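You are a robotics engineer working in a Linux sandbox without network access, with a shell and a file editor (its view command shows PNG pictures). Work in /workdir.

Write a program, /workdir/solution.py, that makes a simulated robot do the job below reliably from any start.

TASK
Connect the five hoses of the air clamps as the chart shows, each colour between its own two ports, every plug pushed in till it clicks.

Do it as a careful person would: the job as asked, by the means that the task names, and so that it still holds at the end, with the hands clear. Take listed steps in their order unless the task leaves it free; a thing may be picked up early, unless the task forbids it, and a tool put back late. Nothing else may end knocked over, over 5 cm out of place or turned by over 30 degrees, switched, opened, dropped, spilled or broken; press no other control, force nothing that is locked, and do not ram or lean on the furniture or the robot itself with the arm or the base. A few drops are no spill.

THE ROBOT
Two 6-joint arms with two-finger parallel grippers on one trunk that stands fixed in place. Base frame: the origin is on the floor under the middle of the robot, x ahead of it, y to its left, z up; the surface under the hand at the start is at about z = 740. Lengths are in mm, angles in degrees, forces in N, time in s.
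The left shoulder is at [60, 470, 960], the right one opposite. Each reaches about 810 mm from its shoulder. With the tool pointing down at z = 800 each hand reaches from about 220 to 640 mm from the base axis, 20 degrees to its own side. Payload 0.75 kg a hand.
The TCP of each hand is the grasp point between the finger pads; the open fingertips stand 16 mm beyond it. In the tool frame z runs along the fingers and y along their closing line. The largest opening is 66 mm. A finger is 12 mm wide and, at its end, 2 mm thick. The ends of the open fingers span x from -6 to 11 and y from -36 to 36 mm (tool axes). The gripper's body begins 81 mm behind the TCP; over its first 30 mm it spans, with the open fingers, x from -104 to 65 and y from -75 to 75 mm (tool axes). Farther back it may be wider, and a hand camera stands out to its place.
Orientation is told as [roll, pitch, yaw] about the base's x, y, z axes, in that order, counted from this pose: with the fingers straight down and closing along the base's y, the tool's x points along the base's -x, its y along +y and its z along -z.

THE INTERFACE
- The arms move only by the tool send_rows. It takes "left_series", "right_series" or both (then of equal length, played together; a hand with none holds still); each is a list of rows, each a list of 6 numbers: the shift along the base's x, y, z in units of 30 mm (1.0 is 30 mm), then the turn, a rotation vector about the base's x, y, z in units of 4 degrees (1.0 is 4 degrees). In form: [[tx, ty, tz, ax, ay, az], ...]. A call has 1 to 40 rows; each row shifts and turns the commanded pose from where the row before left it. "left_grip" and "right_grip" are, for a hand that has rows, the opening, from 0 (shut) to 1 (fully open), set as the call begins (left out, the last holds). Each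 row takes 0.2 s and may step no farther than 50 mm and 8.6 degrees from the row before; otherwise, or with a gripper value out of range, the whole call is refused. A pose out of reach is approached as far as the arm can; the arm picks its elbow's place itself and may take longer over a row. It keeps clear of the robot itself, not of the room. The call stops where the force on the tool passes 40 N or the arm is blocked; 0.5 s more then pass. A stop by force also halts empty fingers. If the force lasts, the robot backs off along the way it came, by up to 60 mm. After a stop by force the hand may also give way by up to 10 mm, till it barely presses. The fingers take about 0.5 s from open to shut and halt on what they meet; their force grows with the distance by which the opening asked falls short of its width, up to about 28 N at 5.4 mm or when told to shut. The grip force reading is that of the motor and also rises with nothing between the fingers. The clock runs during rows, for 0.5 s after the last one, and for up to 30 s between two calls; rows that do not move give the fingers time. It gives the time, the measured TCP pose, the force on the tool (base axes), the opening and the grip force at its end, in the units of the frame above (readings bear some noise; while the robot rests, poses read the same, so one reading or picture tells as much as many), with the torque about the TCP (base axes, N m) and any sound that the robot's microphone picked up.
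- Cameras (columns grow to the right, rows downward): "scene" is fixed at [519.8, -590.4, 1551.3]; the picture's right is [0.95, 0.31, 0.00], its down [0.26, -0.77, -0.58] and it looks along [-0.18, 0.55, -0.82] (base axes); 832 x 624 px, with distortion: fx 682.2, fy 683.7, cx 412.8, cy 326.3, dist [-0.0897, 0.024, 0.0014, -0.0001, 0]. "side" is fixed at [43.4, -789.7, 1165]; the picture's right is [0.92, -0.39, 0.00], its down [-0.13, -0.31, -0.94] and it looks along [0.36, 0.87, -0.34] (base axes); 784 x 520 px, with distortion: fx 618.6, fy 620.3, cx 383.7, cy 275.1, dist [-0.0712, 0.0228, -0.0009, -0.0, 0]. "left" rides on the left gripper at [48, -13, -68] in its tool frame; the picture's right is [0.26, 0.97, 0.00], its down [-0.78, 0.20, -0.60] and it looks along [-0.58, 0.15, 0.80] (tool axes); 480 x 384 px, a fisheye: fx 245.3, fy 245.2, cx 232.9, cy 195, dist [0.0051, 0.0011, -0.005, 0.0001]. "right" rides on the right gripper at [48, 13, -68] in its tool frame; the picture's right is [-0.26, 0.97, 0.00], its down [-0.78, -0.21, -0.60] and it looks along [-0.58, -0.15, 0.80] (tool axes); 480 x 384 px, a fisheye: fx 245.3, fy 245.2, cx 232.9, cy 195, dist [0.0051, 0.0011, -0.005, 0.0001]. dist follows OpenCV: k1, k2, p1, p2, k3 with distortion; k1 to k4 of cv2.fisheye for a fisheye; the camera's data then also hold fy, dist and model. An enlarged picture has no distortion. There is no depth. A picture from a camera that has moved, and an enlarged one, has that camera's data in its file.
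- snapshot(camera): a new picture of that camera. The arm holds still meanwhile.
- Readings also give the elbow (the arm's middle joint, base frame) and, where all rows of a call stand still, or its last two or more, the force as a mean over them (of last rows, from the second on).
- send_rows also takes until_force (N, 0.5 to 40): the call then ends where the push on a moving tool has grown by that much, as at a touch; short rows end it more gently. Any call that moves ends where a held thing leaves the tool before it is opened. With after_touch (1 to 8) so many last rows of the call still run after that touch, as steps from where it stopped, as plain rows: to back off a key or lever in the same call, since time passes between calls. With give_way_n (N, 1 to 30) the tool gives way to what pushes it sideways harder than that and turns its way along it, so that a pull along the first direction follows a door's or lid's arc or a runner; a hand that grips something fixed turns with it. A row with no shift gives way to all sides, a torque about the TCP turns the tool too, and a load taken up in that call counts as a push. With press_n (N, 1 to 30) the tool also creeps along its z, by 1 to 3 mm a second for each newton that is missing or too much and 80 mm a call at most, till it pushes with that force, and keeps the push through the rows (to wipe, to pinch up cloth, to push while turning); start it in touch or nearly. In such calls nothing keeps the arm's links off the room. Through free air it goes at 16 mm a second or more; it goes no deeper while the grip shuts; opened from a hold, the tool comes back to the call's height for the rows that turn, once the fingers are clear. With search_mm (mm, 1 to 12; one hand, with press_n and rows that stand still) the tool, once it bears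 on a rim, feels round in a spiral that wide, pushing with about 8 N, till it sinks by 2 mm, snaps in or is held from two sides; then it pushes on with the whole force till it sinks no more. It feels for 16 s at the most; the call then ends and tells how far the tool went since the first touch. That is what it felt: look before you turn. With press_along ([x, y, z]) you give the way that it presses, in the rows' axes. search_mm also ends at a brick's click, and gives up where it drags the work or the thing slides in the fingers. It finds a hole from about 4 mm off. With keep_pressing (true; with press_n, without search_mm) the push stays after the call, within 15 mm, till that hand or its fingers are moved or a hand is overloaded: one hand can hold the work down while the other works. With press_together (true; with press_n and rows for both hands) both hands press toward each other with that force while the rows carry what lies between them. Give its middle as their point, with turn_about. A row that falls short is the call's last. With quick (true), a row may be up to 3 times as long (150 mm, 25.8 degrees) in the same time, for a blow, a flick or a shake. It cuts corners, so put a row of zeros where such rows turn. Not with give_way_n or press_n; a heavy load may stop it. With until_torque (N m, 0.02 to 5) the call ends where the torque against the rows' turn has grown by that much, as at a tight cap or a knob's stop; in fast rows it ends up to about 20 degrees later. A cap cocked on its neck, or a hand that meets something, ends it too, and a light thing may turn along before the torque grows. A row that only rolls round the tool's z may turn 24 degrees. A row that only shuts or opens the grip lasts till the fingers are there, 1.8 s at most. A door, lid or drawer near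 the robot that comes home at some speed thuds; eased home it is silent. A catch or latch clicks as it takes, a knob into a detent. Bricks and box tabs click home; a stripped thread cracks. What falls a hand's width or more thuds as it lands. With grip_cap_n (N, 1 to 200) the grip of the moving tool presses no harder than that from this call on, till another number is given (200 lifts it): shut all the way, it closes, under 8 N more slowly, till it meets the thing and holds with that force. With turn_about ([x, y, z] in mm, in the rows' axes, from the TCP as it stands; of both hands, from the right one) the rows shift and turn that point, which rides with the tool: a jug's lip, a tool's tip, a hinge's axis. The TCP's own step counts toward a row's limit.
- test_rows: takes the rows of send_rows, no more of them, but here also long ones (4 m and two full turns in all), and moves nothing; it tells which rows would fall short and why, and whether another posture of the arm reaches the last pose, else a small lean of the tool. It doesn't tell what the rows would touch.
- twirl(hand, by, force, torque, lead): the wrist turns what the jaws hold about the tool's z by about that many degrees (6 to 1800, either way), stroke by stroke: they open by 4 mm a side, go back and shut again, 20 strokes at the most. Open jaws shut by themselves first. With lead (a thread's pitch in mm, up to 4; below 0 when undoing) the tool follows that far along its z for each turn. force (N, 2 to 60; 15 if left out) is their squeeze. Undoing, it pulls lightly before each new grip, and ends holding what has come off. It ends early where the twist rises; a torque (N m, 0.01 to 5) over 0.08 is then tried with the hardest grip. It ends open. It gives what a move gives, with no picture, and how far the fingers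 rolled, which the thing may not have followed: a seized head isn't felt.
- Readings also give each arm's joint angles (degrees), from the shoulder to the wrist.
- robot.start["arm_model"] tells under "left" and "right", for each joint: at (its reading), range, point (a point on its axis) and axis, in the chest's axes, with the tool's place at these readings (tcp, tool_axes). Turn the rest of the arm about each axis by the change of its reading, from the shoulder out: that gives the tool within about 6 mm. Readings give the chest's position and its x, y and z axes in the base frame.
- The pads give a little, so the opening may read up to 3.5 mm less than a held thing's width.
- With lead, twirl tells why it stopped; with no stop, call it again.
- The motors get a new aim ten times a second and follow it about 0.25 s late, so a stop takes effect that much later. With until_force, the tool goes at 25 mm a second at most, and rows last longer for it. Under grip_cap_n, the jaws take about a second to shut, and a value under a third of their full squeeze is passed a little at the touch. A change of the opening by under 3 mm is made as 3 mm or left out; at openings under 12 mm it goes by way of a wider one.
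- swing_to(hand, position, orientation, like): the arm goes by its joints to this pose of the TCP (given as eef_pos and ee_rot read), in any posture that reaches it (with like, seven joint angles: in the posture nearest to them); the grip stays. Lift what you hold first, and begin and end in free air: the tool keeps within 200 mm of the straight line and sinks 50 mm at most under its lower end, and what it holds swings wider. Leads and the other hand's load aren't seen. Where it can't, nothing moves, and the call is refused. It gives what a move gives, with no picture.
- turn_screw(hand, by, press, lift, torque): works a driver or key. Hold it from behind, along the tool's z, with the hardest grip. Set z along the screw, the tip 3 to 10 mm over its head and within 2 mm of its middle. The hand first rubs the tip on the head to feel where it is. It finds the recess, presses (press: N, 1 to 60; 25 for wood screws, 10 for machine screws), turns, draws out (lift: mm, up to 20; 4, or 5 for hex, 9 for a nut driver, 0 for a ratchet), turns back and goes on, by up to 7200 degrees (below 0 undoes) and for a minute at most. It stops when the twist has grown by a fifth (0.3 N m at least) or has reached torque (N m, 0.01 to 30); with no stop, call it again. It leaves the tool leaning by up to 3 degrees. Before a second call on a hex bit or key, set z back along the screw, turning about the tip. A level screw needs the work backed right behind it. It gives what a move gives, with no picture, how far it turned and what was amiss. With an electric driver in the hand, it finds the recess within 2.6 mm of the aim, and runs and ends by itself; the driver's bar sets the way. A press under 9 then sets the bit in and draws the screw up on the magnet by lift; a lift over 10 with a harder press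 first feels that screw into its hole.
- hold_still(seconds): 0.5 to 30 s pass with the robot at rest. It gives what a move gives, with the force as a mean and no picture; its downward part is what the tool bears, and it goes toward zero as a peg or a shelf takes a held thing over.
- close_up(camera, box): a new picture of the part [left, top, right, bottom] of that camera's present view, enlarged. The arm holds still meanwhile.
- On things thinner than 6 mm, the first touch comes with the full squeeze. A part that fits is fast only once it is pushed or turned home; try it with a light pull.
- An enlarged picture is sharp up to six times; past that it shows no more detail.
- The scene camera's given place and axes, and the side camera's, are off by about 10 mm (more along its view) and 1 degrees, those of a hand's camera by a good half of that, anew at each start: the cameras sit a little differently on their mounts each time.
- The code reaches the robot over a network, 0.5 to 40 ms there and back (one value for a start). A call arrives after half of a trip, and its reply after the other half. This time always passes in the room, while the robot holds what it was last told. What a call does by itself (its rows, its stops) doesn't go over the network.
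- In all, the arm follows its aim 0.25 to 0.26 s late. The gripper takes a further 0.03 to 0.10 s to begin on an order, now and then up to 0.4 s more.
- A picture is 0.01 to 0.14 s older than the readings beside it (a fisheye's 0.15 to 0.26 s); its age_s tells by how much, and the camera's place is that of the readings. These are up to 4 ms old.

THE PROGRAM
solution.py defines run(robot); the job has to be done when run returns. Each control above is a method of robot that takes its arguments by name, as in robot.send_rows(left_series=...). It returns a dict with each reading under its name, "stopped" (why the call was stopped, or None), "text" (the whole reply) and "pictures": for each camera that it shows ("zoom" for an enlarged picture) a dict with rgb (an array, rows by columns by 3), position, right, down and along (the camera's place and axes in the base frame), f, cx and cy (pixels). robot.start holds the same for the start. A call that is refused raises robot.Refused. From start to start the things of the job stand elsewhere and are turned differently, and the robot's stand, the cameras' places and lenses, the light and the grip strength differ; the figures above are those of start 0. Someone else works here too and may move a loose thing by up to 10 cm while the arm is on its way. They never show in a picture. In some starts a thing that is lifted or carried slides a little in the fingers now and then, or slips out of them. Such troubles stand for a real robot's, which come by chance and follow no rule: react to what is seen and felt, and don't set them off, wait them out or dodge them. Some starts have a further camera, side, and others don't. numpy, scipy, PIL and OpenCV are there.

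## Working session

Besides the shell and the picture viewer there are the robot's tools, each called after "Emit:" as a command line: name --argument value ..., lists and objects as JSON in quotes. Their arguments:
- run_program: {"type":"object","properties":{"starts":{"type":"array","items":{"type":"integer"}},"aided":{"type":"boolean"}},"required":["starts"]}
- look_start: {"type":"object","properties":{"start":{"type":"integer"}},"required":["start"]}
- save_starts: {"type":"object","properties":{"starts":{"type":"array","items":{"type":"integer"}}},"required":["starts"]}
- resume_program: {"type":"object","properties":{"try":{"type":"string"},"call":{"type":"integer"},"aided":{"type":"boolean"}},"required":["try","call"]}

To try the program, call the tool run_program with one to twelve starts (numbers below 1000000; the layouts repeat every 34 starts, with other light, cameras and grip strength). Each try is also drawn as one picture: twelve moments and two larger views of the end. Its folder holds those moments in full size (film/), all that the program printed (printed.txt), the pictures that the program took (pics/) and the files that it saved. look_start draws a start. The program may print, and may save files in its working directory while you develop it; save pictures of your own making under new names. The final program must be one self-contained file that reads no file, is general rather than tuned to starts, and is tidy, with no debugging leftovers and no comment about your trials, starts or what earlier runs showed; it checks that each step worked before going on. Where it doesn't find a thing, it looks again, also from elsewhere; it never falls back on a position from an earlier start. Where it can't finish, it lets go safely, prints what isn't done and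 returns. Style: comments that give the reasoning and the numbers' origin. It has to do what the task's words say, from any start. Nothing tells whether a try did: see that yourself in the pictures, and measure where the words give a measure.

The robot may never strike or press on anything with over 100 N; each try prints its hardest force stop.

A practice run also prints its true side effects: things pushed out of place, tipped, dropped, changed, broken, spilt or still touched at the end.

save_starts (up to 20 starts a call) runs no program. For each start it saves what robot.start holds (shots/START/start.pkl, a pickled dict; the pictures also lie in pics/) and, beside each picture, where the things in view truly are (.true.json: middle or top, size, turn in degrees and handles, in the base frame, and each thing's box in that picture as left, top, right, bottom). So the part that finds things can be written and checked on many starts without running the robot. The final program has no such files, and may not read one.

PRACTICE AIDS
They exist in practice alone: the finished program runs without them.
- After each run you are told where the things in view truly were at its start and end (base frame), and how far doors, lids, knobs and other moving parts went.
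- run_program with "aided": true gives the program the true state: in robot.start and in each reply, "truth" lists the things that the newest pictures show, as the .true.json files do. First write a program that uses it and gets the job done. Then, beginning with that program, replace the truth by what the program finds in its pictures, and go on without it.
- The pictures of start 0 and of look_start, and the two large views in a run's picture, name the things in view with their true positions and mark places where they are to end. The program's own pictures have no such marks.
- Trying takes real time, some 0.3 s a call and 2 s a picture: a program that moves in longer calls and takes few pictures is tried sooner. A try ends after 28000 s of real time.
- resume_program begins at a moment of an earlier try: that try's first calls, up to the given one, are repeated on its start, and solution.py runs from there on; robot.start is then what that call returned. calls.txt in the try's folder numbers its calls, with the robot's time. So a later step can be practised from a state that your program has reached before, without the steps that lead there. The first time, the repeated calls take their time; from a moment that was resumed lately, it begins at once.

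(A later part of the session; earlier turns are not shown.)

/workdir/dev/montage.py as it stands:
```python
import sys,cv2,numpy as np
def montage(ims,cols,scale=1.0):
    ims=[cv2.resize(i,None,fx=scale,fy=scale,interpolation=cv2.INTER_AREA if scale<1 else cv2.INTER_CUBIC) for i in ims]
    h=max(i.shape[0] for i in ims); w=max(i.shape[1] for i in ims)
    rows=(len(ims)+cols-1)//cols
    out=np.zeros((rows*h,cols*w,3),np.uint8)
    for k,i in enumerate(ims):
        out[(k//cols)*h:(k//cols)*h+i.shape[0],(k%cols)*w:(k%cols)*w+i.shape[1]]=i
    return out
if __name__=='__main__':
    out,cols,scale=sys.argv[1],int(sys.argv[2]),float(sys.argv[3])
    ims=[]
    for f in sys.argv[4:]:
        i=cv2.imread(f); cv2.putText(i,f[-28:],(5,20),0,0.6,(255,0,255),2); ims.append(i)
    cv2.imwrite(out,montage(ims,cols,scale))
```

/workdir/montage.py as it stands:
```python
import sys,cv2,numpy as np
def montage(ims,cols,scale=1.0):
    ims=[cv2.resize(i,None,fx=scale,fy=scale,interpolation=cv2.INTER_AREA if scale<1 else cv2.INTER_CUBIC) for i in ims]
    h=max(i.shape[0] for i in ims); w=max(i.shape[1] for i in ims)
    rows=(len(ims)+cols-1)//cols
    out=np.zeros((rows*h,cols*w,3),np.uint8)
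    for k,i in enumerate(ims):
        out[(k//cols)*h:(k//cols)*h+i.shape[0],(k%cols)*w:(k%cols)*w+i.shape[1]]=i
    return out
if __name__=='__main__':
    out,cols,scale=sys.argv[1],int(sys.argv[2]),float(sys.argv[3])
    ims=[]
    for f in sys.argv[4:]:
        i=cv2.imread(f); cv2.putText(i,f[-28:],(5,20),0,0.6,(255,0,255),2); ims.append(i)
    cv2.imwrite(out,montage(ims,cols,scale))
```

```bash
cd /workdir && cat src/b_vision.py src/c_shapes.py
```

```text
# ------------------------------------------------- pictures and edge models

class View:
    """A picture with its lens. Points and rays are in the camera's axes (right, down, along)."""

    def __init__(self, picture):
        self.rgb = picture["rgb"]
        self.f = np.array([picture["f"], picture.get("fy", picture["f"])])
        self.centre = np.array([picture["cx"], picture["cy"]])
        self.fisheye = np.array(picture["dist"]) if picture.get("model") == "fisheye" else None
        self.stated = Pose(picture["position"], nearest_rotation(
            np.stack([picture["right"], picture["down"], picture["along"]], 1)))
        self.size = np.array(self.rgb.shape[1::-1])
        # The 10 keeps the grain of dark parts from counting as contrast.
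        self.smooth = cv2.GaussianBlur(self.rgb.astype(np.float32), (0, 0), 0.7) + 10
        self.open = np.zeros(self.rgb.shape[:2], np.uint8)
        self.open[2:-3, 2:-3] = 1
        if self.fisheye is not None:      # the lens's circle ends at about 62 degrees
            rows, columns = np.indices(self.open.shape)
            self.open &= np.hypot(columns - self.centre[0], rows - self.centre[1]) < 1.04 * self.f[0]

    def project(self, points):
        xy, z = points[..., :2], points[..., 2:]
        if self.fisheye is None:
            return xy / np.maximum(z, 1e-3) * self.f + self.centre
        r = np.linalg.norm(xy, axis=-1, keepdims=True) + 1e-9
        a = np.minimum(np.arctan2(r, z), 1.5)
        k = self.fisheye
        a2 = a * a
        return xy / r * a * (1 + a2 * (k[0] + a2 * (k[1] + a2 * (k[2] + a2 * k[3])))) * self.f + self.centre

    def rays(self, pixels):
        xy = (np.asarray(pixels, float) - self.centre) / self.f
        if self.fisheye is None:
            return unit(np.concatenate([xy, np.ones_like(xy[..., :1])], -1))
        r = np.linalg.norm(xy, axis=-1, keepdims=True) + 1e-9
        a, k = r, self.fisheye
        for _ in range(5):
            a2 = a * a
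            a = r / (1 + a2 * (k[0] + a2 * (k[1] + a2 * (k[2] + a2 * k[3]))))
        return np.concatenate([xy / r * np.sin(a), np.cos(a)], -1)

    def shows(self, pixels):
        at = np.clip(pixels + 0.5, 0, self.size - 1).astype(int)
        return self.open[at[..., 1], at[..., 0]] > 0

    def sees(self, points):
        return self.shows(self.project(points)) & (points[..., 2] > 0)

    def without(self, solids, rim=3):
        """The same view with convex solids (each given by points on it) blanked out, and `rim` px around them."""
        other = copy.copy(self)
        other.open = self.open.copy()
        for points in solids:
            hull = cv2.convexHull(np.clip(self.project(points[points[:, 2] > 2]), -4000, 4000).astype(np.int32))
            cv2.fillConvexPoly(other.open, hull, 0)
            cv2.polylines(other.open, [hull], True, 0, 2 * rim)
        return other


def sample(image, pixels):
    """Bilinear values of an image at pixels of any shape."""
    flat = pixels.reshape(-1, 2).astype(np.float32)
    count = len(flat)
    grid = np.concatenate([flat, np.zeros((-count % 512, 2), np.float32)]).reshape(-1, 512, 2)
    values = cv2.remap(image, grid, None, cv2.INTER_LINEAR, borderMode=cv2.BORDER_REPLICATE)
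    return values.reshape((-1,) + image.shape[2:])[:count].reshape(pixels.shape[:-1] + image.shape[2:])


class Edges:
    """Points on a thing's edges. Each has a tangent, a way across the edge, and the colour mix
    (weights on log r, g, b) that rises that way; a mix of zeros stands for any change."""

    def __init__(self, points=(), tangents=(), across=(), mix=(), tag=()):
        self.points = np.reshape(points, (-1, 3)).astype(float)
        self.tangents, self.across, self.mix = (
            np.broadcast_to(np.reshape(a, (-1, 3)), self.points.shape).astype(float) for a in (tangents, across, mix))
        self.tag = np.broadcast_to(tag, len(self.points))

    @staticmethod
    def line(a, b, across, mix, count, tag=0):
        a, b = np.array(a, float), np.array(b, float)
        return Edges(a + np.outer((np.arange(count) + 0.5) / count, b - a), unit(b - a), across, mix, tag)

    @staticmethod
    def join(parts):
        return Edges(*(np.concatenate([getattr(e, name) for e in parts])
                       for name in ("points", "tangents", "across", "mix", "tag")))

    def __getitem__(self, keep):
        return Edges(self.points[keep], self.tangents[keep], self.across[keep], self.mix[keep], self.tag[keep])

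    def __len__(self):
        return len(self.points)

    def drawn(self, view, pose):
        """Pixels, and the unit normals in the picture, of the thing at this pose in the camera's frame."""
        at = view.project(pose(self.points))
        along = unit(view.project(pose(self.points + 0.2 * self.tangents)) - at + 1e-9)
        normal = np.stack([-along[:, 1], along[:, 0]], 1)
        way = ((view.project(pose(self.points + 0.2 * self.across)) - at) * normal).sum(1)
        return at, normal * np.where(way < 0, -1, 1)[:, None]


def mixed(change, mix):
    """A relative change of r, g and b (points, ..., 3) as the rise of each point's colour mix."""
    rise = np.einsum("n...c,nc->n...", change, mix)
    free = ~mix.any(1)
    rise[free] = np.linalg.norm(change[free], axis=-1) / 1.5
    return rise


def placement_scores(view, edges, pose, shifts, gap=1.0, full=0.25):
    """For each shift (camera's axes) of the thing from `pose`, the mean rise across its edges,
    each capped at `full`: 1 is a perfect match. A wider gap (px) forgives a coarser grid."""
    image = np.log(cv2.GaussianBlur(view.smooth, (0, 0), 0.6 * gap))
    step = gap * edges.drawn(view, pose)[1][:, None]
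    at = view.project(pose(edges.points)[:, None] + shifts)
    rise = mixed(sample(image, at + step) - sample(image, at - step), edges.mix)
    return (np.clip(rise / full, -0.5, 1) * view.shows(at)).mean(0)


def lattice(*axes):
    return np.stack(np.meshgrid(*axes, indexing="ij"), -1).reshape(-1, len(axes))


class Fit:
    """Result of fit_edges: the values x, their information from the picture alone, and which edges were met."""


def fit_edges(view, edges_at, pose_at, x, prior, prior_information, radii, floor=0.06):
    """Fits values x so that the edges_at(x), placed at pose_at(x), lie on the picture's edges.
    Each round seeks along the normals within a smaller radius (px)."""
    x = np.array(x, float)
    result = Fit()
    for radius in radii:
        edges = edges_at(x)
        result.x, result.edges, result.met = x, edges, np.zeros(len(edges), bool)
        result.information = np.zeros((len(x), len(x)))
        if not len(edges):
            break
        at, normal = edges.drawn(view, pose_at(x))
        steps = np.arange(-radius - 0.5, radius + 1, 0.5)
        line = at[:, None] + steps[None, :, None] * normal[:, None]
        ahead, behind = sample(view.smooth, line + normal[:, None]), sample(view.smooth, line - normal[:, None])
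        # Dividing by one level for the whole line frees the rise from the exposure without shifting its peak.
        rise = mixed((ahead - behind) * 2 / (ahead + behind).mean(1, keepdims=True), edges.mix) * view.shows(line)
        low, mid, high = rise[:, :-2], rise[:, 1:-1], rise[:, 2:]
        peaks = (mid >= low) & (mid > high) & (mid > floor)
        merit = peaks * np.minimum(mid, 6 * floor) * np.exp(-0.5 * (steps[1:-1] / (0.8 * radius)) ** 2)
        pick = (np.arange(len(edges)), merit.argmax(1))
        bend = np.minimum(low[pick] - 2 * mid[pick] + high[pick], -1e-6)
        offset = steps[1:-1][pick[1]] + 0.25 * np.clip((low[pick] - high[pick]) / bend, -1, 1)
        seen = at + offset[:, None] * normal
        trust = (merit[pick] > 0) * np.minimum(mid[pick] / (2.5 * floor), 1)
        scale = max(0.35 * radius, 0.6)
        for _ in range(3):
            miss, slope = jacobian(lambda v: ((view.project(pose_at(v)(edges.points)) - seen) * normal).sum(1), x)
            weight = trust / (1 + (miss / scale) ** 2) ** 2 / scale**2
            result.information = slope.T @ (weight[:, None] * slope)
            x = x - np.linalg.solve(result.information + prior_information,
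                                    slope.T @ (weight * miss) + prior_information @ (x - prior))
        result.x, result.miss, result.seen = x, miss, seen
        result.met = (trust > 0) & (np.abs(miss) < 1.5 * scale)
    return result


# ----------------------------------------------------- the rail and fingers
# All work is done in the rail's frame: its origin is the mouth of the IN port, x runs into the
# ports, y to the left and z up. The sizes were measured in pictures of the rail.

PORTS = {"left PULL": 350, "left PUSH": 280, "OUT": 185, "valve 1": 92, "valve 2": 46, "IN": 0,
         "valve 3": -46, "valve 4": -92, "right PUSH": -230, "right PULL": -300}
TABLE = -40.0             # the ports' axes run 40 mm over the table
TABLE_IN_BASE = 740.0     # from the robot's description
FACE = 17.9               # the blocks' front, behind the brass barrels


def rail_outline():
    """The white label over each port, the grey ring in its mouth, and the foot of the plywood."""
    parts = []
    for y in PORTS.values():
        white = (1, 0, 0) if abs(y) < 100 else (0, 0, 1)     # against the blue block, red rises most
        half, low, high = 15.05, 13.6, 26.7
        parts += [Edges.line((FACE, y - half + 1, z), (FACE, y + half - 1, z), (0, 0, way), white, 8, "label")
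                  for z, way in ((low, 1), (high, -1))]
        parts += [Edges.line((FACE, y - way * half, low + 1), (FACE, y - way * half, high - 1), (0, way, 0),
                             white, 5, "label") for way in (1, -1)]
        angle = np.radians(np.arange(9, 360, 18))
        outward = np.stack([0 * angle, np.cos(angle), np.sin(angle)], 1)
        parts.append(Edges(4.73 * outward + [0, y, 0], np.cross(outward, [1, 0, 0]), outward, (1, 0, -1), "ring"))
    parts.append(Edges.line((15.1, -330, -39.4), (15.1, 380, -39.4), (0, 0, 1), (1, -1, 0), 70, "foot"))
    return Edges.join(parts)


RAIL = rail_outline()


def find_valve_block(view, camera):
    """Where the rail's origin lies in the frame that `camera` is given in (the base's), judged by the
    blue valve block, 230 mm long, with nothing blue around it. None if there is no such block."""
    logs = np.log(view.smooth)
    blue = np.clip((logs[..., 2] - logs[..., 0]) / 0.5, 0, 1)
    along = np.linspace(-108, 108, 13)
    inside = np.r_[lattice([24, 40, 56, 68], along, [30]), lattice([FACE], along, [-18, 8])]
    around = np.r_[lattice([24, 40, 56, 68], [-136, -122, 122, 136], [30]), lattice([85], along, [30]),
                   lattice([5], along, [TABLE])]
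    origins = lattice(np.arange(300, 750, 4.0), np.arange(-350, 350, 4.0), [TABLE_IN_BASE - TABLE])
    shares = []
    for points in (inside, around):
        seen = camera.inv()(origins[:, None] + points)
        weight = view.sees(seen)
        shares.append((sample(blue, view.project(seen)) * weight).sum(1) / np.maximum(weight.sum(1), 0.7 * len(points)))
    score = shares[0] - shares[1]
    return origins[score.argmax()] if score.max() > 0.4 else None


# A finger in the tool's frame, measured in the hand cameras' pictures: the tip's inner edge runs from
# x = 8.4 to -1.5 at z = 16 and is 2 mm thick; its sides spread by these slopes toward the gripper.
TIP_BACK, TIP_FRONT, TIP_Z = 8.4, -1.5, 16.0


def finger_corners(opening, side, back):
    """Corners of a finger's section `back` mm behind its tip: front and rear inside, rear and front outside."""
    front, rear = TIP_FRONT - 0.36 * back, TIP_BACK + 0.2 * back
    inner, outer = side * (opening / 2 + 0.1 * back), side * (opening / 2 + 2 + 0.44 * back)
    return np.array([(x, y, TIP_Z - back) for x, y in ((front, inner), (rear, inner), (rear, outer), (front, outer))])


def finger_solids(opening):
    return [np.concatenate([finger_corners(opening, side, back) for back in range(0, 76, 5)]) for side in (1, -1)]


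def finger_outline(opening):
    """The edges of the dark fingers that stand against the background in their own camera's picture."""
    parts, brighter = [], np.ones(3) / 3
    for side in (1, -1):
        tip, near, far = (finger_corners(opening, side, back) for back in (0, 1, 30))
        parts += [Edges.line(tip[0] + [1, 0, 0], tip[1] - [1, 0, 0], (0, 0, 1), brighter, 10),
                  Edges.line(near[0], far[0], (-1, 0, 0), brighter, 14),
                  Edges.line(near[2], far[2], (1, side / 2, 0), brighter, 14)]
    return Edges.join(parts)
```

```bash
cd /workdir && cat src/d_arm.py src/e_calibrate.py src/f_plug.py
```

```text
# ------------------------------------------------------------------ one arm

class Arm:
    """Moves one hand by its true pose in the rail's frame.

    Three poses differ. The command is what the rows add up to. The reading trails it by the droop
    under the arm's weight and by a dead band of friction in each joint. The true pose differs from
    the reading by an offset and some sag in each joint; those are learnt from pictures of the rail."""

    # Degrees by which each joint's command exceeds its reading, per unit of Chain.leverage, and half the
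    # dead band; both from reaching the same poses from either side.
    DROOP = np.array([0, -1.8, -0.6, -0.5, -0.55, 0])
    DEAD_BAND = np.array([0.27, 0.3, 0.42, 0.17, 0.17, 0.33])
    DEAD_BAND_LOADED = np.array([0, 0.65, 0, 0, 0, 0])
    # Degrees by which each joint yields to 1 N m, from loading one joint at a time with the hand held fast.
    YIELD = np.array([0.71, 0.31, 0.23, 1.2, 0.9, 2.05])
    # The learnt values, and how far they may be from their first guess.
    OFFSET, SAG, MOUNT, ORIGIN = slice(0, 6), slice(6, 12), slice(12, 18), slice(18, 21)
    SPREAD = np.r_[1.5, 1.5, 1.5, 2.5, 2.5, 2.5, 0.01, 0.4, 0.4, 0.4, 0.4, 0.01, 8, 8, 10, 0.7, 0.7, 0.7, 40, 40, 5]

    def __init__(self, robot, hand):
        self.robot, self.hand, self.side = robot, hand, SIDE[hand]
        self.chain = Chain(hand, robot.start)
        self.read(robot.start)
        self.command = self.chain.pose(self.q + self.droop(self.q))
        self.stated_mount = self.chain.pose(self.q).inv() @ View(robot.start["pictures"][hand]).stated
        self.guess = np.zeros(21)
        self.guess[self.SAG] = 0, 0.2, 0.3, 0.1, 0.2, 0
        self.guess_information = np.diag(self.SPREAD**-2.0)
        self.learnt, self.information = self.guess.copy(), self.guess_information.copy()
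        self.sightings = []

    # -- readings and the model of the true pose

    def read(self, reply):
        def value(name):
            return reply[f"{self.hand}_{name}"]
        tool = Rotation.from_euler("xyz", value("ee_rot"), degrees=True).as_matrix() @ DOWN
        self.q = self.chain.joints(Pose(value("eef_pos"), tool))
        self.opening, self.force = value("opening"), np.array(value("wrist_force"))
        return reply

    def droop(self, q):
        return self.DROOP * self.chain.leverage(q)

    def dead_band(self, q):
        return self.DEAD_BAND + self.DEAD_BAND_LOADED * np.abs(self.chain.leverage(q))

    def tool_at(self, q, learnt):
        true = q + learnt[self.OFFSET] + learnt[self.SAG] * self.chain.leverage(q)
        return self.chain.pose(true).shifted(-learnt[self.ORIGIN])

    def camera_at(self, q, learnt):
        return self.tool_at(q, learnt) @ self.stated_mount.nudged(learnt[self.MOUNT])

    @property
    def tool(self):
        return self.tool_at(self.q, self.learnt)

    @property
    def mount(self):
        return self.stated_mount.nudged(self.learnt[self.MOUNT])

    def joints_for(self, pose):
        true = self.chain.joints(pose.shifted(self.learnt[self.ORIGIN]))
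        return true - self.learnt[self.OFFSET] - self.learnt[self.SAG] * self.chain.leverage(true)

    def ease(self, pose):
        """How comfortably the arm reaches a pose: at least 1 is at ease, below 0 is impossible.
        The wrist must stay bent, since straight it loses a way to turn."""
        q = self.joints_for(pose)
        low, high = self.chain.limits.T
        return min((598 - self.chain.stretch(pose.shifted(self.learnt[self.ORIGIN]))) / 25, (q[4] - 18) / 15,
                   (np.minimum(q - low, high - q).min() - 3) / 6, (100 - abs(q[3])) / 30)

    # -- moving

    def send(self, commands, grip=None, still=0, **options):
        rows = []
        for command in commands:
            step = command.minus(self.command)
            count = int(max(np.linalg.norm(step[:3]) / 48, np.linalg.norm(step[3:]) / 8.3)) + 1
            rows += [(step / count / [30, 30, 30, 4, 4, 4]).tolist()] * count
            self.command = command
        rows += [[0.0] * 6] * still
        if grip is not None:
            options[self.hand + "_grip"] = float(np.clip(grip / 66.1, 0, 1))
        while True:
            reply = self.read(self.robot.send_rows(**{self.hand + "_series": rows[:40]}, **options))
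            rows = rows[40:]
            if reply["stopped"]:      # a stop puts the command where the hand is
                self.command = self.chain.pose(self.q)
            if reply["stopped"] or not rows:
                return reply

    def locate_command(self, way=0):
        """Sets the command by the reading, with the arm in free air. A joint that has just moved (way is
        its direction) lies at the end of its dead band, any other (way 0) somewhere within it."""
        middle, band = self.q + self.droop(self.q), self.dead_band(self.q)
        lead = np.clip(self.chain.joints(self.command) - middle, -band, band)
        self.command = self.chain.pose(middle + np.where(way, way * band, lead))

    def line_to(self, start, goal, step):
        """Joint readings along a straight line of the TCP, slow at both ends. The tool turns as the joints
        would take it, which chooses the way round that the wrist can go."""
        first, last = self.joints_for(start), self.joints_for(goal)
        length = max(np.linalg.norm(goal.p - start.p) / step, np.abs(last - first).max() / min(0.25 * step, 8))
        count = int(np.ceil(1.35 * length + 0.3))
        shares = np.arange(1, count + 1) / count
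        shares = 0.3 * shares + 0.7 * (3 * shares**2 - 2 * shares**3)
        return [self.joints_for(Pose(start.p + s * (goal.p - start.p), self.tool_at(first + s * (last - first), self.learnt).R))
                for s in shares]

    def move(self, *goals, step=35, grip=None, still=1, **options):
        """Through the goals, at up to `step` mm a row. Each joint is led by its droop and its dead band."""
        path, start = [], self.tool
        for goal in goals:
            path += self.line_to(start, goal, step)
            start = goal
        lead = self.chain.joints(self.command) - self.q - self.droop(self.q)
        anchor, way, commands = self.q.copy(), np.zeros(6), []
        for q in path:
            moved = np.abs(q - anchor) > 0.06        # the encoders' step is 0.09 degrees
            way = np.where(moved, np.sign(q - anchor), way)
            anchor = np.where(moved, q, anchor)
            commands.append(self.chain.pose(q + self.droop(q) + np.where(way, way * self.dead_band(q), lead)))
        before = self.q
        reply = self.send(commands, grip, still, **options)
        self.locate_command(0 if reply["stopped"] else way * (np.abs(self.q - before) > 0.15))
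        return reply

    def settle(self, goal, point=(0, 0, 0), within=0.7, tries=4):
        """Corrects until a point of the tool is that near to where the goal puts it."""
        for _ in range(tries):
            if np.linalg.norm(self.tool(point) - goal(point)) < within:
                break
            self.move(goal)

    def press(self, goal, point, force, way, rows=3):
        """Aims at the goal while a point of the tool exerts a force (N). The waist yields some 3 mm to each
        newton and the elbow a tenth of that, so a command that simply lay farther ahead would push askew;
        each joint is led instead by what its own share of the load bends it, and by its friction along `way`."""
        q = self.joints_for(goal)
        _, slope = jacobian(lambda angles: self.tool_at(angles, self.learnt)(point), q)
        torque = np.degrees(slope.T @ force) / 1000
        sliding = np.tanh((self.joints_for(goal.shifted(way)) - q) / 0.01)
        first = self.chain.joints(self.command)
        last = q + self.droop(q) + sliding * self.dead_band(q) + self.YIELD * torque
        return self.send([self.chain.pose(first + (last - first) * (k + 1) / rows) for k in range(rows)])

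    def grip(self, opening, still=3):
        return self.send([], opening, still)

    # -- seeing

    def look(self, box=None):
        """A picture of the hand's camera, whole or a part enlarged; its pose is the camera's in the rail's frame."""
        if box is None:
            view = View(self.robot.snapshot(camera=self.hand)["pictures"][self.hand])
        else:
            view = View(self.robot.close_up(camera=self.hand, box=[int(v) for v in box])["pictures"]["zoom"])
        view.q, view.pose = self.q, self.camera_at(self.q, self.learnt)
        return view

    def past_fingers(self, view):
        return view.without([self.mount.inv()(solid) for solid in finger_solids(self.opening)])

    def learn_mount(self, view):
        """The camera may sit 20 mm from its stated place; the open fingers show where it is."""
        edges = finger_outline(self.opening)
        shifts = lattice(np.arange(-16, 16.1), np.arange(-16, 16.1), np.arange(-30, 30.1, 2))
        scores = placement_scores(view, edges, self.stated_mount.inv(), shifts, view.f[0] / 100, 0.5)
        fit = fit_edges(view, lambda x: edges, lambda x: self.stated_mount.nudged(x).inv(),
                        np.r_[-self.stated_mount.R @ shifts[scores.argmax()], 0, 0, 0],
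                        np.zeros(6), np.diag(self.SPREAD[self.MOUNT]**-2.0), (5, 3, 2, 1.5))
        if fit.met.mean() < 0.7:
            return False
        # The errors along one edge are much alike, so its points count for far less than their number.
        self.guess[self.MOUNT] = self.learnt[self.MOUNT] = fit.x
        self.guess_information[self.MOUNT, self.MOUNT] += fit.information / 10
        self.information = self.guess_information.copy()
        return True

    def sight_rail(self, view):
        """Finds the rail's edges near where they are expected and learns from them. True if found."""
        expected = self.camera_at(view.q, self.learnt)
        edges = RAIL[view.sees(expected.inv()(RAIL.points))]
        distance = np.linalg.norm(edges.points - expected.p, axis=1)
        edges = edges[distance < np.where(edges.tag == "ring", 0.8, 1.6) * view.f[0]]
        labels = edges[edges.tag == "label"]
        if len(labels) < 20:
            return False
        _, slope = jacobian(lambda v: self.camera_at(view.q, v).minus(expected), self.learnt)
        doubt = slope @ np.linalg.solve(self.information, slope.T) + np.diag([1, 1, 1, 0.04, 0.04, 0.04])

        # Coarse search: shifts across and along the line of sight, and turns about it, to three times the doubt.
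        middle = labels.points.mean(0)
        sight, depth = unit(middle - expected.p), np.linalg.norm(middle - expected.p)
        level = unit(np.cross(sight, [0, 0, 1]))
        axes = np.array([level, np.cross(sight, level), sight])
        moves = axes @ np.c_[np.eye(3), np.radians(np.cross(np.eye(3), middle - expected.p)).T]
        reach = np.minimum(3 * np.sqrt(np.diag(moves @ doubt @ moves.T)), [20, 20, 36])
        steps = np.array([1.5, 1.5, 6]) * depth / view.f[0]
        shifts = lattice(*(s * np.arange(-np.ceil(r / s), np.ceil(r / s) + 1) for r, s in zip(reach, steps))) @ axes
        turns = round(3 * np.sqrt(sight @ doubt[3:, 3:] @ sight) / 1.5)
        near = edges[np.abs(edges.points[:, 1] - middle[1]) < 130][::2]
        best = -1, None
        for angle in 1.5 * np.arange(-turns, turns + 1):
            camera = expected.nudged(np.r_[0, 0, 0, angle * sight])
            scores = placement_scores(view, near, camera.inv(), -shifts @ camera.R, 1.5)
            if scores.max() > best[0]:
                best = scores.max(), np.r_[shifts[scores.argmax()], angle * sight]

        fit = fit_edges(view, lambda x: edges, lambda x: expected.nudged(x).inv(), best[1], np.zeros(6),
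                        np.linalg.inv(doubt), (4, 3, 2, 1.5, 1.5))
        met = fit.met[edges.tag == "label"]
        if met.sum() < 16 or met.mean() < 0.6:
            return False
        self.sightings.append((view.q, expected.nudged(fit.x), fit.information / 6))
        self.relearn()
        view.pose = self.camera_at(view.q, self.learnt)
        return True

    def relearn(self):
        """Least squares over the sightings. The model is good to about 0.8 mm and 0.2 degrees across the
        table; the newest sighting is trusted more than that, since the hand is to work right there."""
        roots = []
        for k, (_, _, information) in enumerate(self.sightings):
            slack = np.array([0.8, 0.8, 0.8, 0.2, 0.2, 0.2]) * (0.15 if k == len(self.sightings) - 1 else 1)
            values, vectors = np.linalg.eigh(np.linalg.inv(np.linalg.inv(information + 1e-6 * np.eye(6)) + np.diag(slack**2)))
            roots.append(np.sqrt(np.maximum(values, 0))[:, None] * vectors.T)

        def misses(learnt):
            return np.array([root @ self.camera_at(q, learnt).minus(camera)
                             for (q, camera, _), root in zip(self.sightings, roots)])

        for _ in range(3):
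            miss, slope = jacobian(misses, self.learnt)
            weight = 1 / (1 + (miss**2).sum(1) / 25)      # a sighting that fits nothing else counts little
            self.information = self.guess_information + np.einsum("n,nik,nil->kl", weight, slope, slope)
            self.learnt = self.learnt - np.linalg.solve(self.information, np.einsum("n,nik,ni->k", weight, slope, miss)
                                                        + self.guess_information @ (self.learnt - self.guess))


# -------------------------------------------------------------- calibration

class Trouble(Exception):
    """A step that did not work."""


def tool_axes(yaw=0, pitch=0, roll=0):
    """Fingers down and pitched forward, rolled about the forward direction, which is then turned by yaw."""
    return rot_z(yaw) @ rot_x(roll) @ rot_y(-pitch) @ DOWN


def viewpoint(arm, target, distance, axes, angle=14):
    """The tool's pose that shows the target `angle` degrees off the fingers' direction; up to about
    25 degrees the fingers hide nothing."""
    camera = np.array(target, float) - distance * axes @ rot_y(-angle)[:, 2]
    return Pose(camera - axes @ arm.mount.p, axes)


def park(arm):
    """High, in front of its own shoulder, where it is out of the other arm's way."""
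    place = np.array([300, arm.side * 500, 1020]) - arm.learnt[arm.ORIGIN]
    arm.move(Pose(place, DOWN), step=45, still=0)


def calibrate(arm):
    """Learns where the camera sits, where the rail is, and how the arm's true pose differs from its readings."""
    s = arm.side
    fingers_found = block_found = False
    # Until the rail is found the origin is zero, so these places are in the base's frame.
    for x, y, z, pitch in ((320, 90, 950, 38), (280, 30, 990, 38), (360, 160, 960, 42), (250, 120, 930, 30)):
        arm.move(Pose(np.array([x, s * y, z]) - arm.learnt[arm.ORIGIN], tool_axes(0, pitch)), grip=66.1)
        fingers_found = fingers_found or arm.learn_mount(arm.look((70, 30, 410, 330)))
        if not fingers_found:
            continue
        view = arm.past_fingers(arm.look())
        origin = find_valve_block(view, view.pose.shifted(arm.learnt[arm.ORIGIN]))
        if origin is not None:
            arm.guess[arm.ORIGIN] = arm.learnt[arm.ORIGIN] = origin
            block_found = arm.sight_rail(view)
            if block_found:
                break
    if not block_found:
        raise Trouble(f"the {arm.hand} hand's camera did not find the rail")
    # Views along this arm's half of the rail, with the wrist turned differently in each.
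    for y, distance, yaw, pitch, roll in ((40, 200, -25, 36, 0), (110, 190, 30, 30, 0), (200, 180, -40, 28, 0),
                                          (290, 180, 35, 26, 0), (300, 230, -20, 20, 15), (140, 170, 0, 30, -20)):
        pose = viewpoint(arm, (FACE, s * y, 10), distance, tool_axes(s * yaw, pitch, s * roll), 20)
        if arm.ease(pose) > 0:
            arm.move(pose)
            arm.sight_rail(arm.past_fingers(arm.look()))
    if len(arm.sightings) < 4:
        raise Trouble(f"the {arm.hand} hand's camera saw too little of the rail")


# ----------------------------------------------------------------- the plug
# A plug's frame: the origin is the middle of the hexagonal body's front, x runs toward the steel nipple.
# Sizes measured in close-ups: nipple 14 mm, body 32 mm and 15 across flats, boot 10 mm, hose 6 mm thick.

NIPPLE, BODY, BOOT, HEX_RADIUS, HOSE_RADIUS, HOSE_LENGTH = 14.0, 32.0, 10.0, 8.66, 3.0, 420.0
LYING = TABLE + 7.5       # height of the axis of a plug on the table
# The mix of log r, g and b that is higher on each hose than on the green table or the dark fingers.
MIX = {"red": (1, -1, 0), "blue": (-1, 0, 1), "white": (0.5, 0, 0.5), "yellow": (0.7, 0.3, -1), "green": (-0.5, 1, -0.5)}


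def hexagon(x, radius=HEX_RADIUS):
    angle = np.radians(np.arange(7) * 60)
    return np.stack([np.full(7, x), radius * np.cos(angle), radius * np.sin(angle)], 1)


def plug_solid():
    return np.r_[hexagon(0), hexagon(-BODY), hexagon(NIPPLE, 3), hexagon(-BODY - BOOT, 4)]


def plug_outline(eye, colour):
    """The edges of a plug that are seen from `eye`: its outline, and the creases between its faces."""
    front, rear = hexagon(-0.6), hexagon(0.6 - BODY)      # the body's ends are chamfered
    normals = unit((front[:-1] + front[1:]) * [0, 1, 1])
    facing = normals @ eye > 7.5
    axis, parts = np.array([1.0, 0, 0]), []

    def add(a, b, inward, one_seen, other_seen, count):
        if one_seen != other_seen:
            parts.append(Edges.line(a, b, inward, MIX[colour], count, "outline"))
        elif one_seen:
            parts.append(Edges.line(a, b, inward, (0, 0, 0), count, "crease"))

    for k in range(6):
        radial = front[k] * [0, 1, 1]
        inward = -radial if facing[k - 1] != facing[k] else np.cross(radial, axis)
        add(rear[k], front[k], unit(inward), facing[k - 1], facing[k], 10)
        for corners, way in ((front, 1), (rear, -1)):
            end_seen = way * (eye[0] - corners[0, 0]) > 0
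            add(corners[k], corners[k + 1], -normals[k] if end_seen else -way * axis, facing[k], end_seen, 4)
    toward = unit(eye * [0, 1, 1])
    for way in (1, -1):
        rim = way * np.cross(axis, toward)
        parts.append(Edges.line(4.9 * rim - (BODY + 2) * axis, 3.95 * rim - (BODY + BOOT - 1) * axis, -rim,
                                MIX[colour], 5, "outline"))
    return Edges.join(parts)
```

```bash
cd /workdir && cat dev/proxy.py dev/lib.py dev/x5.py dev/x7.py
```

```text
# ======== development only ========
import pickle, time, traceback, os
np.set_printoptions(precision=2,suppress=True,linewidth=200)
class Proxy:
    def __init__(s,robot):
        s._r=robot; s.start=robot.start; s.Refused=robot.Refused; s.log=[('start',{},robot.start)]; s.last=robot.start; s.truth=robot.start.get('truth')
    def __getattr__(s,name):
        f=getattr(s._r,name)
        def call(**kw):
            r=f(**kw); s.log.append((name,kw,r)); s.last=r
            if r.get('truth'): s.truth=r['truth']
            return r
        return call
    def save(s):
        pickle.dump(s.log,open('log.pkl','wb'))
def run(robot):
    p=Proxy(robot)
    try: experiment(p)
    except Exception: print(traceback.format_exc())
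    finally: p.save()
_LOG=open('dev.txt','w')
def say(*a):
    print(*a,file=_LOG,flush=True)
def brief(r,h):
    out=f"F{np.array(r[h+'_wrist_force'])} M{np.array(r[h+'_moment'])} o{r[h+'_opening']}"
    for l in r['text'].split('\n'):
        if not l.startswith(('t:','left','right','chest')): out+=' ## '+l
    return out
def true_origin(robot):
    c=[t for t in robot.start['truth'] if t['name']=='hose chart'][0]['centre']; return np.array([c[0]-190,c[1],780.])
def true_plugs(things,origin,colour):
    hose=[t for t in things if t['name']==colour+' air hose'][0]; out=[]
    for t in things:
        if t['name']==colour+' hose plug':
            c=np.array(t['centre']); e=min(map(np.array,hose['corners']),key=lambda e:np.linalg.norm(e-c)); d=unit(c-e); 
            out.append(Pose(c+14*d-origin+[0,0,.5],rot_z(np.degrees(np.arctan2(d[1],d[0])))))
    return sorted(out,key=lambda p:p.p[1])
import sys,pickle,glob,os
sys.path.insert(0,'/workdir/dev')
from montage import montage
src=''.join(open(f).read() for f in sorted(glob.glob('/workdir/src/*.py')))
open('/workdir/tmp/_all.py','w').write(src)
exec(compile(src,'/workdir/tmp/_all.py','exec'))
np.set_printoptions(precision=2,suppress=True,linewidth=200)
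def draw_fit(view,fit,pose,scale=2,gamma=0.7,im=None):
    if im is None: im=cv2.resize((255*(view.rgb[...,::-1]/255.)**gamma).astype('u1'),None,fx=scale,fy=scale,interpolation=cv2.INTER_CUBIC)
    if len(fit.edges):
        at,n=fit.edges.drawn(view,pose)
        for a,m in zip(at,fit.met):
            if abs(a).max()<3000: cv2.circle(im,tuple(int(v) for v in np.round(((a+.5)*scale-.5)*16)),24,(0,255,0) if m else (255,0,255),-1,cv2.LINE_AA,4)
    return im
def old_pose(r,h): return Pose(r[h+'_eef_pos'],Rotation.from_euler('xyz',r[h+'_ee_rot'],degrees=True).as_matrix()@DOWN)
def scatter(x,y,c=None,size=(330,260),title=''):
    im=np.full((size[1],size[0],3),255,'u1'); x=np.asarray(x,float);y=np.asarray(y,float)
    fx=lambda v:((v-x.min())/(np.ptp(x)+1e-9)*(size[0]-30)+15); fy=lambda v:(size[1]-20-(v-y.min())/(np.ptp(y)+1e-9)*(size[1]-40))
    cv2.line(im,(int(fx(0)),0),(int(fx(0)),size[1]),(200,200,200)); cv2.line(im,(0,int(fy(0))),(size[0],int(fy(0))),(200,200,200))
    c=np.zeros(len(x)) if c is None else (np.asarray(c,float)-np.min(c))/(np.ptp(c)+1e-9)
    for a,b,k in zip(fx(x),fy(y),c): cv2.circle(im,(int(a),int(b)),2,(int(255*(1-k)),0,int(255*k)),-1)
    cv2.putText(im,f'{title} x {x.min():.1f}..{x.max():.1f} y {y.min():.1f}..{y.max():.1f}',(3,12),0,.42,(0,0,0))
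    return im
def experiment(robot):
    arms={h:Arm(robot,h) for h in SIDE}
    O=true_origin(robot)
    park(arms['left']); a=arms['right']; calibrate(a)
    G=np.array([3.5,0,10.5]); pics=[]; X=np.array([1.,0,0])
    def grasp(plug,pitch=20,at=-18):
        R=plug.R@tool_axes(0,pitch); return Pose(plug([at,0,0])-R@G,R)
    for colour,py,roll in (('yellow',-230,0),('white',0,20),('blue',46,25)):
        plug=true_plugs(robot.start['truth'],O,colour)[0]
        def pic(tag,box=(130,100,350,300)):
            v=a.look(box); pics.append((tag,robot.last['pictures']['zoom'],v.pose.p,v.pose.R,a.tool.p,a.tool.R,a.opening,robot.last.get('truth')))
            say('   truth',[np.array(t['centre'])-O for t in robot.last.get('truth',[]) if t['name']==colour+' hose plug']); return v
        g=grasp(plug); held=g.inv()@plug; tip=held([14,0,0])
        h=Pose([-14,py,0],rot_x(roll))@held.inv(); say(colour,a.ease(g),a.ease(h))
        def rep(tag,r): say(tag,'tip',a.tool(tip)-[0,py,0],turn_vector(a.tool.R@h.R.T),brief(r,a.hand))
        a.move(g.shifted([0,0,70]),grip=28)
        a.move(g.shifted([0,0,25])); a.move(g,step=8); a.settle(g)
        rep('closed',a.grip(0,4)); a.move(g.shifted([0,0,70]),step=15); pic('lifted')
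        a.move(h.shifted([-60,0,30])); a.move(h.shifted([-22,0,0]),step=10)
        say('sight',a.sight_rail(a.past_fingers(pic('front')).without([a.mount.inv()(held(plug_solid()))])))
        for x in (-13,-7,-3): rep('near',a.move(h.shifted([x,0,0]),step=5))
        F=0; x=-3
        for k in range(14):
            r=a.press(h.shifted([min(x+4,14),0,0]),tip,F*X,X); rep('  push %d'%F,r)
            x2=a.tool(tip)[0]
            if r['stopped'] or 'click' in r['text'] or F>=32: break
            if x2-x<1.5: F+=4
            x=x2
        pic('in'); x=a.tool(tip)[0]
        rep('relax',a.press(h.shifted([x,0,0]),tip,0*X,0*X,4))
        for F in (3,6): rep('pull %d'%F,a.press(h.shifted([x,0,0]),tip,-F*X,-X))
        rep('relax',a.press(h.shifted([x,0,0]),tip,0*X,0*X))
        rep('open',a.grip(28)); pic('open'); a.locate_command(); a.move(a.tool.shifted([-10,0,50]),step=15); pic('up')
    pickle.dump(pics,open('pics.pkl','wb'))
def experiment(robot):
    arms={h:Arm(robot,h) for h in SIDE}
    O=true_origin(robot); out=[]
    park(arms['left'])
    for h in ('right','left'):
        a=arms[h]; calibrate(a); s=a.side
        for y,d,pitch,roll in ((110,330,0,0),(330,330,0,0),(200,400,5,0)):
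            p=viewpoint(a,(-125,s*y,TABLE),d,tool_axes(0,pitch,-s*roll),9); say(h,a.ease(p),p.p)
            if a.ease(p)<0: continue
            a.move(p)
            for box in (None,(90,20,390,260)):
                v=a.look(box); out.append((h,robot.last['pictures']['zoom' if box else h],v.pose.p,v.pose.R,a.tool.p,a.tool.R,a.opening))
        park(a)
    pickle.dump((out,robot.start['truth'],O),open('out.pkl','wb'))
```

```bash
cd /workdir && cat dev/t_held.py dev/t_plug.py; ls tmp | head -50; ls shots | head -50; nproc; free -g
```

```text
from lib import *
P=pickle.load(open('runs/010_start0/pics.pkl','rb'))
G=np.array([3.5,0,10.5])
nom=Pose(G,tool_axes(0,20).T)@Pose([19,0,0])
def fit_held(v,mount,opening,colour):
    cam=mount.inv()
    def pose(x): return nom@Pose([-19,0,0])@Pose(x[:3],rot_z(x[5])@rot_y(x[4])@rot_x(x[3]))@Pose([19,0,0])
    vv=v
    def edges(x):
        pl=cam@pose(x); E=plug_outline(pl.inv().p,colour)
        # hidden by a finger: ray to the point leaves the gap while it is within the finger's outline
        pts=pose(x)(E.points); t=np.linspace(0,.7,30)[:,None,None]; Q=pts+t*(mount.p-pts); back=TIP_Z-Q[...,2]
        ins=(back>0)&(Q[...,0]>TIP_FRONT-.36*back-.7)&(Q[...,0]<TIP_BACK+.2*back+.7)&(abs(Q[...,1])>opening/2+.1*back-.5)
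        return E[~ins.any(0)]
    best=(-1,None)
    for roll in range(-30,30,6):
      for pitch in range(-12,13,4):
        x=np.array([0,0,0,roll,pitch,0.]); sh=lattice(np.arange(-8,8.1,1),[-.5,0,.5],np.arange(-4,4.1,.5))
        sc=placement_scores(v,edges(x),cam@pose(x),sh@(cam@nom).R.T,2)
        if sc.max()>best[0]: best=(sc.max(),np.r_[sh[sc.argmax()],roll,pitch,0])
    f=fit_edges(v,edges,lambda x:cam@pose(x),best[1],np.r_[0,0,0,best[1][3],0,0],np.diag(np.array([5,.5,3,20,8,1.5])**-2.),(5,3,2,2))
    return f,pose(f.x),best
ims=[]
import time
for p in P[6:]:
    v=View(p[1]); cam=Pose(p[2],p[3]); tool=Pose(p[4],p[5]); t=time.time()
    f,held,b=fit_held(v,tool.inv()@cam,p[6],'green')
    print(p[0],'%.2f'%b[0],b[1],f.x,'%.2f'%f.met.mean(),'tip',held([14,0,0]),(tool@held)([14,0,0]),'%.1f'%(time.time()-t))
    im=draw_fit(v,f,cam.inv()@tool@held,1)
    c=v.project((cam.inv()@tool@held)([11,0,0])); cv2.circle(im,tuple(c.astype(int)),int(3*v.f[0]/np.linalg.norm((cam.inv()@tool@held)([11,0,0]))),(0,0,255))
    ims.append(im[:400,60:400])
cv2.imwrite('tmp/a.png',montage(ims[1:4]+ims[-1:],4))
from lib import *
from scipy.optimize import least_squares
MIX={'red':(1,-1,0),'green':(-.5,1,-.5),'blue':(-1,0,1),'yellow':(.7,.3,-1),'white':(.5,0,.5)}
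def plug_outline(eye,colour,g):
    R,Lb,rb0,rb1,lb,rn,ln=g
    mix=MIX[colour]; parts=[]
    ang=np.radians(np.arange(7)*60); V=np.stack([0*ang,R*np.cos(ang),R*np.sin(ang)],1)
    N=unit(V[:-1]+V[1:]); facing=N@eye-R*.866>0
    back=np.array([-Lb,0,0])
    for k in range(6):
        a,b=facing[k-1],facing[k]
        if a or b:
            parts.append(Edges.line(V[k]+back,V[k],-V[k] if a!=b else np.cross(V[k],[1,0,0]),mix if a!=b else (0,0,0),10,'side' if a!=b else 'crease'))
        for x,end in ((0,eye[0]>0),(-Lb,eye[0]<-Lb)):
            if b or end:
                inward=-N[k] if end else (np.array([-1,0,0]) if x==0 else np.array([1,0,0]))
                parts.append(Edges.line(V[k]+[x,0,0],V[k+1]+[x,0,0],inward,mix if b!=end else (0,0,0),5,'end' if b!=end else 'rim'))
    d=np.hypot(eye[1],eye[2]); e=np.array([0,eye[1],eye[2]])/d; s=np.cross([1,0,0],e)
    for w in (1,-1):
        o=lambda r:r*(w*s*np.sqrt(1-(r/d)**2)+e*r/d)
        parts.append(Edges.line(o(rb0)+[-Lb-2,0,0],o(rb1)+[-Lb-lb+1,0,0],-w*s,mix,5,'boot'))
    return Edges.join(parts)
if __name__=='__main__':
    P=pickle.load(open('runs/010_start0/pics.pkl','rb'))
    g=np.array([8.66,30,5.5,4.5,10,3.25,16])
    plug=Pose([332-503+0.1,-88+35-12,-32.5],rot_z(-89.5))
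    D=[]
    for p in P[:4]:
        v=View(p[1]); cam=Pose(p[2],p[3])
        E=plug_outline(plug.inv()(cam.p),'red',g)
        sh=lattice(np.arange(-10,10,.5),np.arange(-10,10,.5),[0])
        sc=placement_scores(v,E,cam.inv()@plug,sh@cam.R,2); x0=np.r_[sh[sc.argmax()],0,0,0]
        f=fit_edges(v,lambda x:plug_outline(plug.nudged(x).inv()(cam.p),'red',g),lambda x:cam.inv()@plug.nudged(x),x0,x0,np.diag([.01,.01,.1,.1,.1,.1]),(6,4,3,3))
        print(f.x,f.met.mean(),sc.max()); D.append([v,cam,f])
    for it in range(3):
        def res(p):
            out=[]
            for k,(v,cam,f) in enumerate(D):
                E=plug_outline(plug.nudged(f.x0 if hasattr(f,'x0') else f.x).inv()(cam.p),'red',np.r_[p[:4],g[4:]])
                if len(E)!=len(f.seen): continue
                at,n=E.drawn(v,cam.inv()@plug.nudged(p[4+6*k:10+6*k])); out.append(((at-f.seen)*n).sum(1))
            return np.r_[np.concatenate(out),(p[0]-8.66)*100]
        r=least_squares(res,np.r_[g[:4],np.concatenate([d[2].x for d in D])],loss='cauchy',f_scale=.5)
        g[:4]=r.x[:4]; print(g,r.x[4:].reshape(-1,6),np.median(abs(r.fun)))
        for k,d in enumerate(D):
            v,cam,f=d; x0=r.x[4+6*k:10+6*k]
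            d[2]=fit_edges(v,lambda x:plug_outline(plug.nudged(x).inv()(cam.p),'red',g),lambda x:cam.inv()@plug.nudged(x),x0,x0,np.diag([.01,.01,.1,.1,.1,.1]),(3,2))
    ims=[]
    for v,cam,f in D:
        pl=cam.inv()@plug.nudged(f.x); im=draw_fit(v,f,pl,1)
        ims.append(im)
        # rectified view in the plane through the axis facing the camera
        eye=pl.inv().p; e=unit(np.array([0,eye[1],eye[2]])); s=np.cross([1,0,0],e)
        xs=np.arange(-55,25,1/6); ys=np.arange(-12,12,1/6)
        Q=xs[None,:,None]*np.array([1,0,0])+ys[:,None,None]*s
        r=sample(v.rgb,v.project(pl(Q)))[...,::-1].copy()
        for x in range(-50,25,5): cv2.line(r,(int((x+55)*6),0),(int((x+55)*6),20 if x%10 else 30),(255,255,255))
        for y in range(-10,11,1): cv2.line(r,(470 if y%5 else 460,int((y+12)*6)),(480,int((y+12)*6)),(255,255,255))
        ims[-1]=np.vstack([im[100:400],r])
    cv2.imwrite('tmp/a.png',montage(ims,2))
_all.py
a.png
b.png
c.png
cams006.pkl
holes.pkl
m0.png
m1.png
m2.png
m3.png
m4.png
m5.png
sfm.pkl
sfm2.pkl
0
1
10
11
12
13
14
15
16
17
18
19
2
20
21
22
23
24
25
26
27
28
29
3
30
31
32
33
4
5
6
7
8
9
2
               total        used        free      shared  buff/cache   available
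Mem:               3           0           3           0           0           3
Swap:              0           0           0
```

View /workdir/start0/pics/000_scene.png

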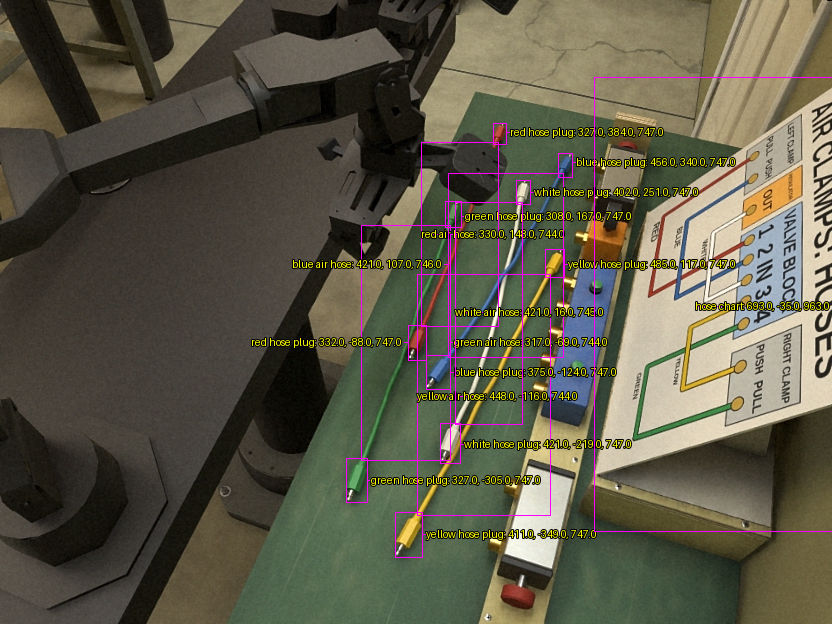

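```bash
cd /workdir && cat > dev/t_cams.py <<'EOF'
from lib import *
for s in range(34):
    st=pickle.load(open(f'shots/{s}/start.pkl','rb'))
    p=st['pictures']
    import json
    f=glob.glob(f'shots/{s}/pics/*scene.true.json')[0]
    T=json.load(open(f)); T=T if isinstance(T,list) else T.get('things',T)
    c=[t for t in T if t['name']=='hose chart']
    O=np.array([c[0]['centre'][0]-190,c[0]['centre'][1],780]) if c else np.zeros(3)
    print(s,O[:2],'scene',np.array(p['scene']['position'])-O,np.array(p['scene']['along']),p['scene']['rgb'].shape[:2],round(p['scene']['f']),'side' in p and (np.array(p['side']['position'])-O))
EOF
python dev/t_cams.py
```

```text
0 [503. -35.] scene [  16.8 -555.4  771.3] [-0.18  0.55 -0.82] (624, 832) 682 [-459.6 -754.7  385. ]
1 [553. -85.] scene [ -65.3 -509.8  856.7] [-0.1   0.47 -0.87] (624, 832) 702 [-543.9 -781.4  287.4]
2 [503. -35.] scene [134.4 721.5 652.8] [-0.28 -0.68 -0.68] (624, 832) 660 [-345.9  903.5  315.1]
3 [503. -35.] scene [-380.5  881.3  353. ] [ 0.26 -0.91 -0.32] (624, 832) 685 [-319.4 -842.2  299.3]
4 [0. 0.] scene [ 206.2 -580.7 1437.1] [ 0.26  0.7  -0.66] (624, 832) 675 [ 141.1  927.3 1157.1]
5 [453. -35.] scene [-73.2 715.5 694.2] [-0.08 -0.69 -0.72] (624, 832) 646 [-393.2 -749.1  434.6]
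6 [503.  15.] scene [-500.3  745.3  471.3] [ 0.38 -0.79 -0.48] (624, 832) 772 [-497.4 -800.5  471.8]
7 [503.  15.] scene [157.6 623.7 659.1] [-0.31 -0.63 -0.71] (624, 832) 685 [-438.8 -773.4  352.6]
8 [453. -85.] scene [ 162.4 -658.9  674.7] [-0.31  0.66 -0.68] (624, 832) 739 [-713.8  615.8  481.7]
9 [503. -35.] scene [ 139.  -632.7  720.1] [-0.29  0.62 -0.73] (624, 832) 720 [-487.4 -806.8  417. ]
10 [453.  15.] scene [-58.6 739.5 651.3] [-0.1  -0.73 -0.68] (624, 832) 641 [-338.4 -866.4  406.8]
11 [503. -85.] scene [-421.1 -763.   374. ] [ 0.36  0.85 -0.38] (624, 832) 738 [ 64.2 878.5 374.4]
12 [0. 0.] scene [ 191.1  804.6 1080.5] [ 0.2  -0.95 -0.24] (624, 832) 745 [ 121.3 -886.9 1080.6]
13 [503. -85.] scene [-228.7 -591.4  747.6] [ 0.13  0.64 -0.75] (624, 832) 732 [ -571.1 -1043.7   534.9]
14 [503.  65.] scene [-324.4  920.6  332.2] [ 0.18 -0.94 -0.3 ] (624, 832) 696 [-378.7 -820.5  332.5]
15 [503. -35.] scene [-407.4 -768.   605.3] [ 0.25  0.74 -0.63] (624, 832) 694 [-453.5  879.4  322.3]
16 [503. -35.] scene [-448.   875.2  466.6] [ 0.29 -0.84 -0.45] (624, 832) 754 [-241.4 -814.6  324.7]
17 [553.  65.] scene [-430.3  863.2  326.5] [ 0.31 -0.91 -0.28] (624, 832) 723 [-623.9 1492.6  741.1]
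18 [553.  15.] scene [-396.1  882.1  426.1] [ 0.25 -0.88 -0.4 ] (624, 832) 665 [-303.3 -835.2  428. ]
19 [503. -35.] scene [114.8 629.3 746.5] [-0.24 -0.57 -0.78] (624, 832) 656 [-360.   888.   321.6]
20 [503. -36.] scene [-339.9  726.8  591.4] [ 0.27 -0.76 -0.59] (624, 832) 659 [-198.2 -829.4  499.5]
21 [453. -85.] scene [-44.4 667.5 708.1] [-0.12 -0.65 -0.75] (624, 832) 659 [-420.  -864.1  304.3]
22 [503. -35.] scene [ 17.2 670.2 715.1] [-0.18 -0.64 -0.74] (624, 832) 688 [-370.7 -816.1  299.2]
23 [501. -24.] scene [156.7 520.3 766.5] [-0.3  -0.52 -0.8 ] (624, 832) 661 [-456.1  776.7  387.9]
24 [553.  65.] scene [-312.9 -643.8  670.8] [ 0.2   0.72 -0.66] (624, 832) 741 [-378.8  926.3  314.5]
25 [453.  15.] scene [ 172.3 -526.3  729.4] [-0.32  0.54 -0.78] (624, 832) 716 [-780.1 -567.7  353.7]
26 [453.  65.] scene [-637.6 -419.7  730. ] [ 0.55  0.5  -0.67] (624, 832) 788 [-399.7  868.3  295.5]
27 [504. -40.] scene [152.7 573.6 761.2] [-0.28 -0.53 -0.8 ] (624, 832) 680 [-483.3 -702.3  462.6]
28 [452. -41.] scene [-391.6  879.1  351.5] [ 0.26 -0.9  -0.34] (624, 832) 766 [-308.5 -854.8  352. ]
29 [503. -85.] scene [-441.1 -701.4  579.4] [ 0.4   0.69 -0.61] (624, 832) 754 [-394.9  843.7  310.8]
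30 [503.  15.] scene [-327.4  877.9  335.7] [ 0.19 -0.93 -0.31] (624, 832) 680 [-381.8 -890.4  335.7]
31 [503. -85.] scene [-436.6  847.9  413.9] [ 0.31 -0.88 -0.37] (624, 832) 706 [ -289.9 -1210.5   339.4]
32 [553.  15.] scene [-212.7  687.9  684.4] [ 0.07 -0.72 -0.69] (624, 832) 682 [-415.4 -885.6  368.7]
33 [503.  15.] scene [154.1 686.9 692. ] [-0.29 -0.64 -0.71] (624, 832) 698 [-360.8 -735.   487.8]
```

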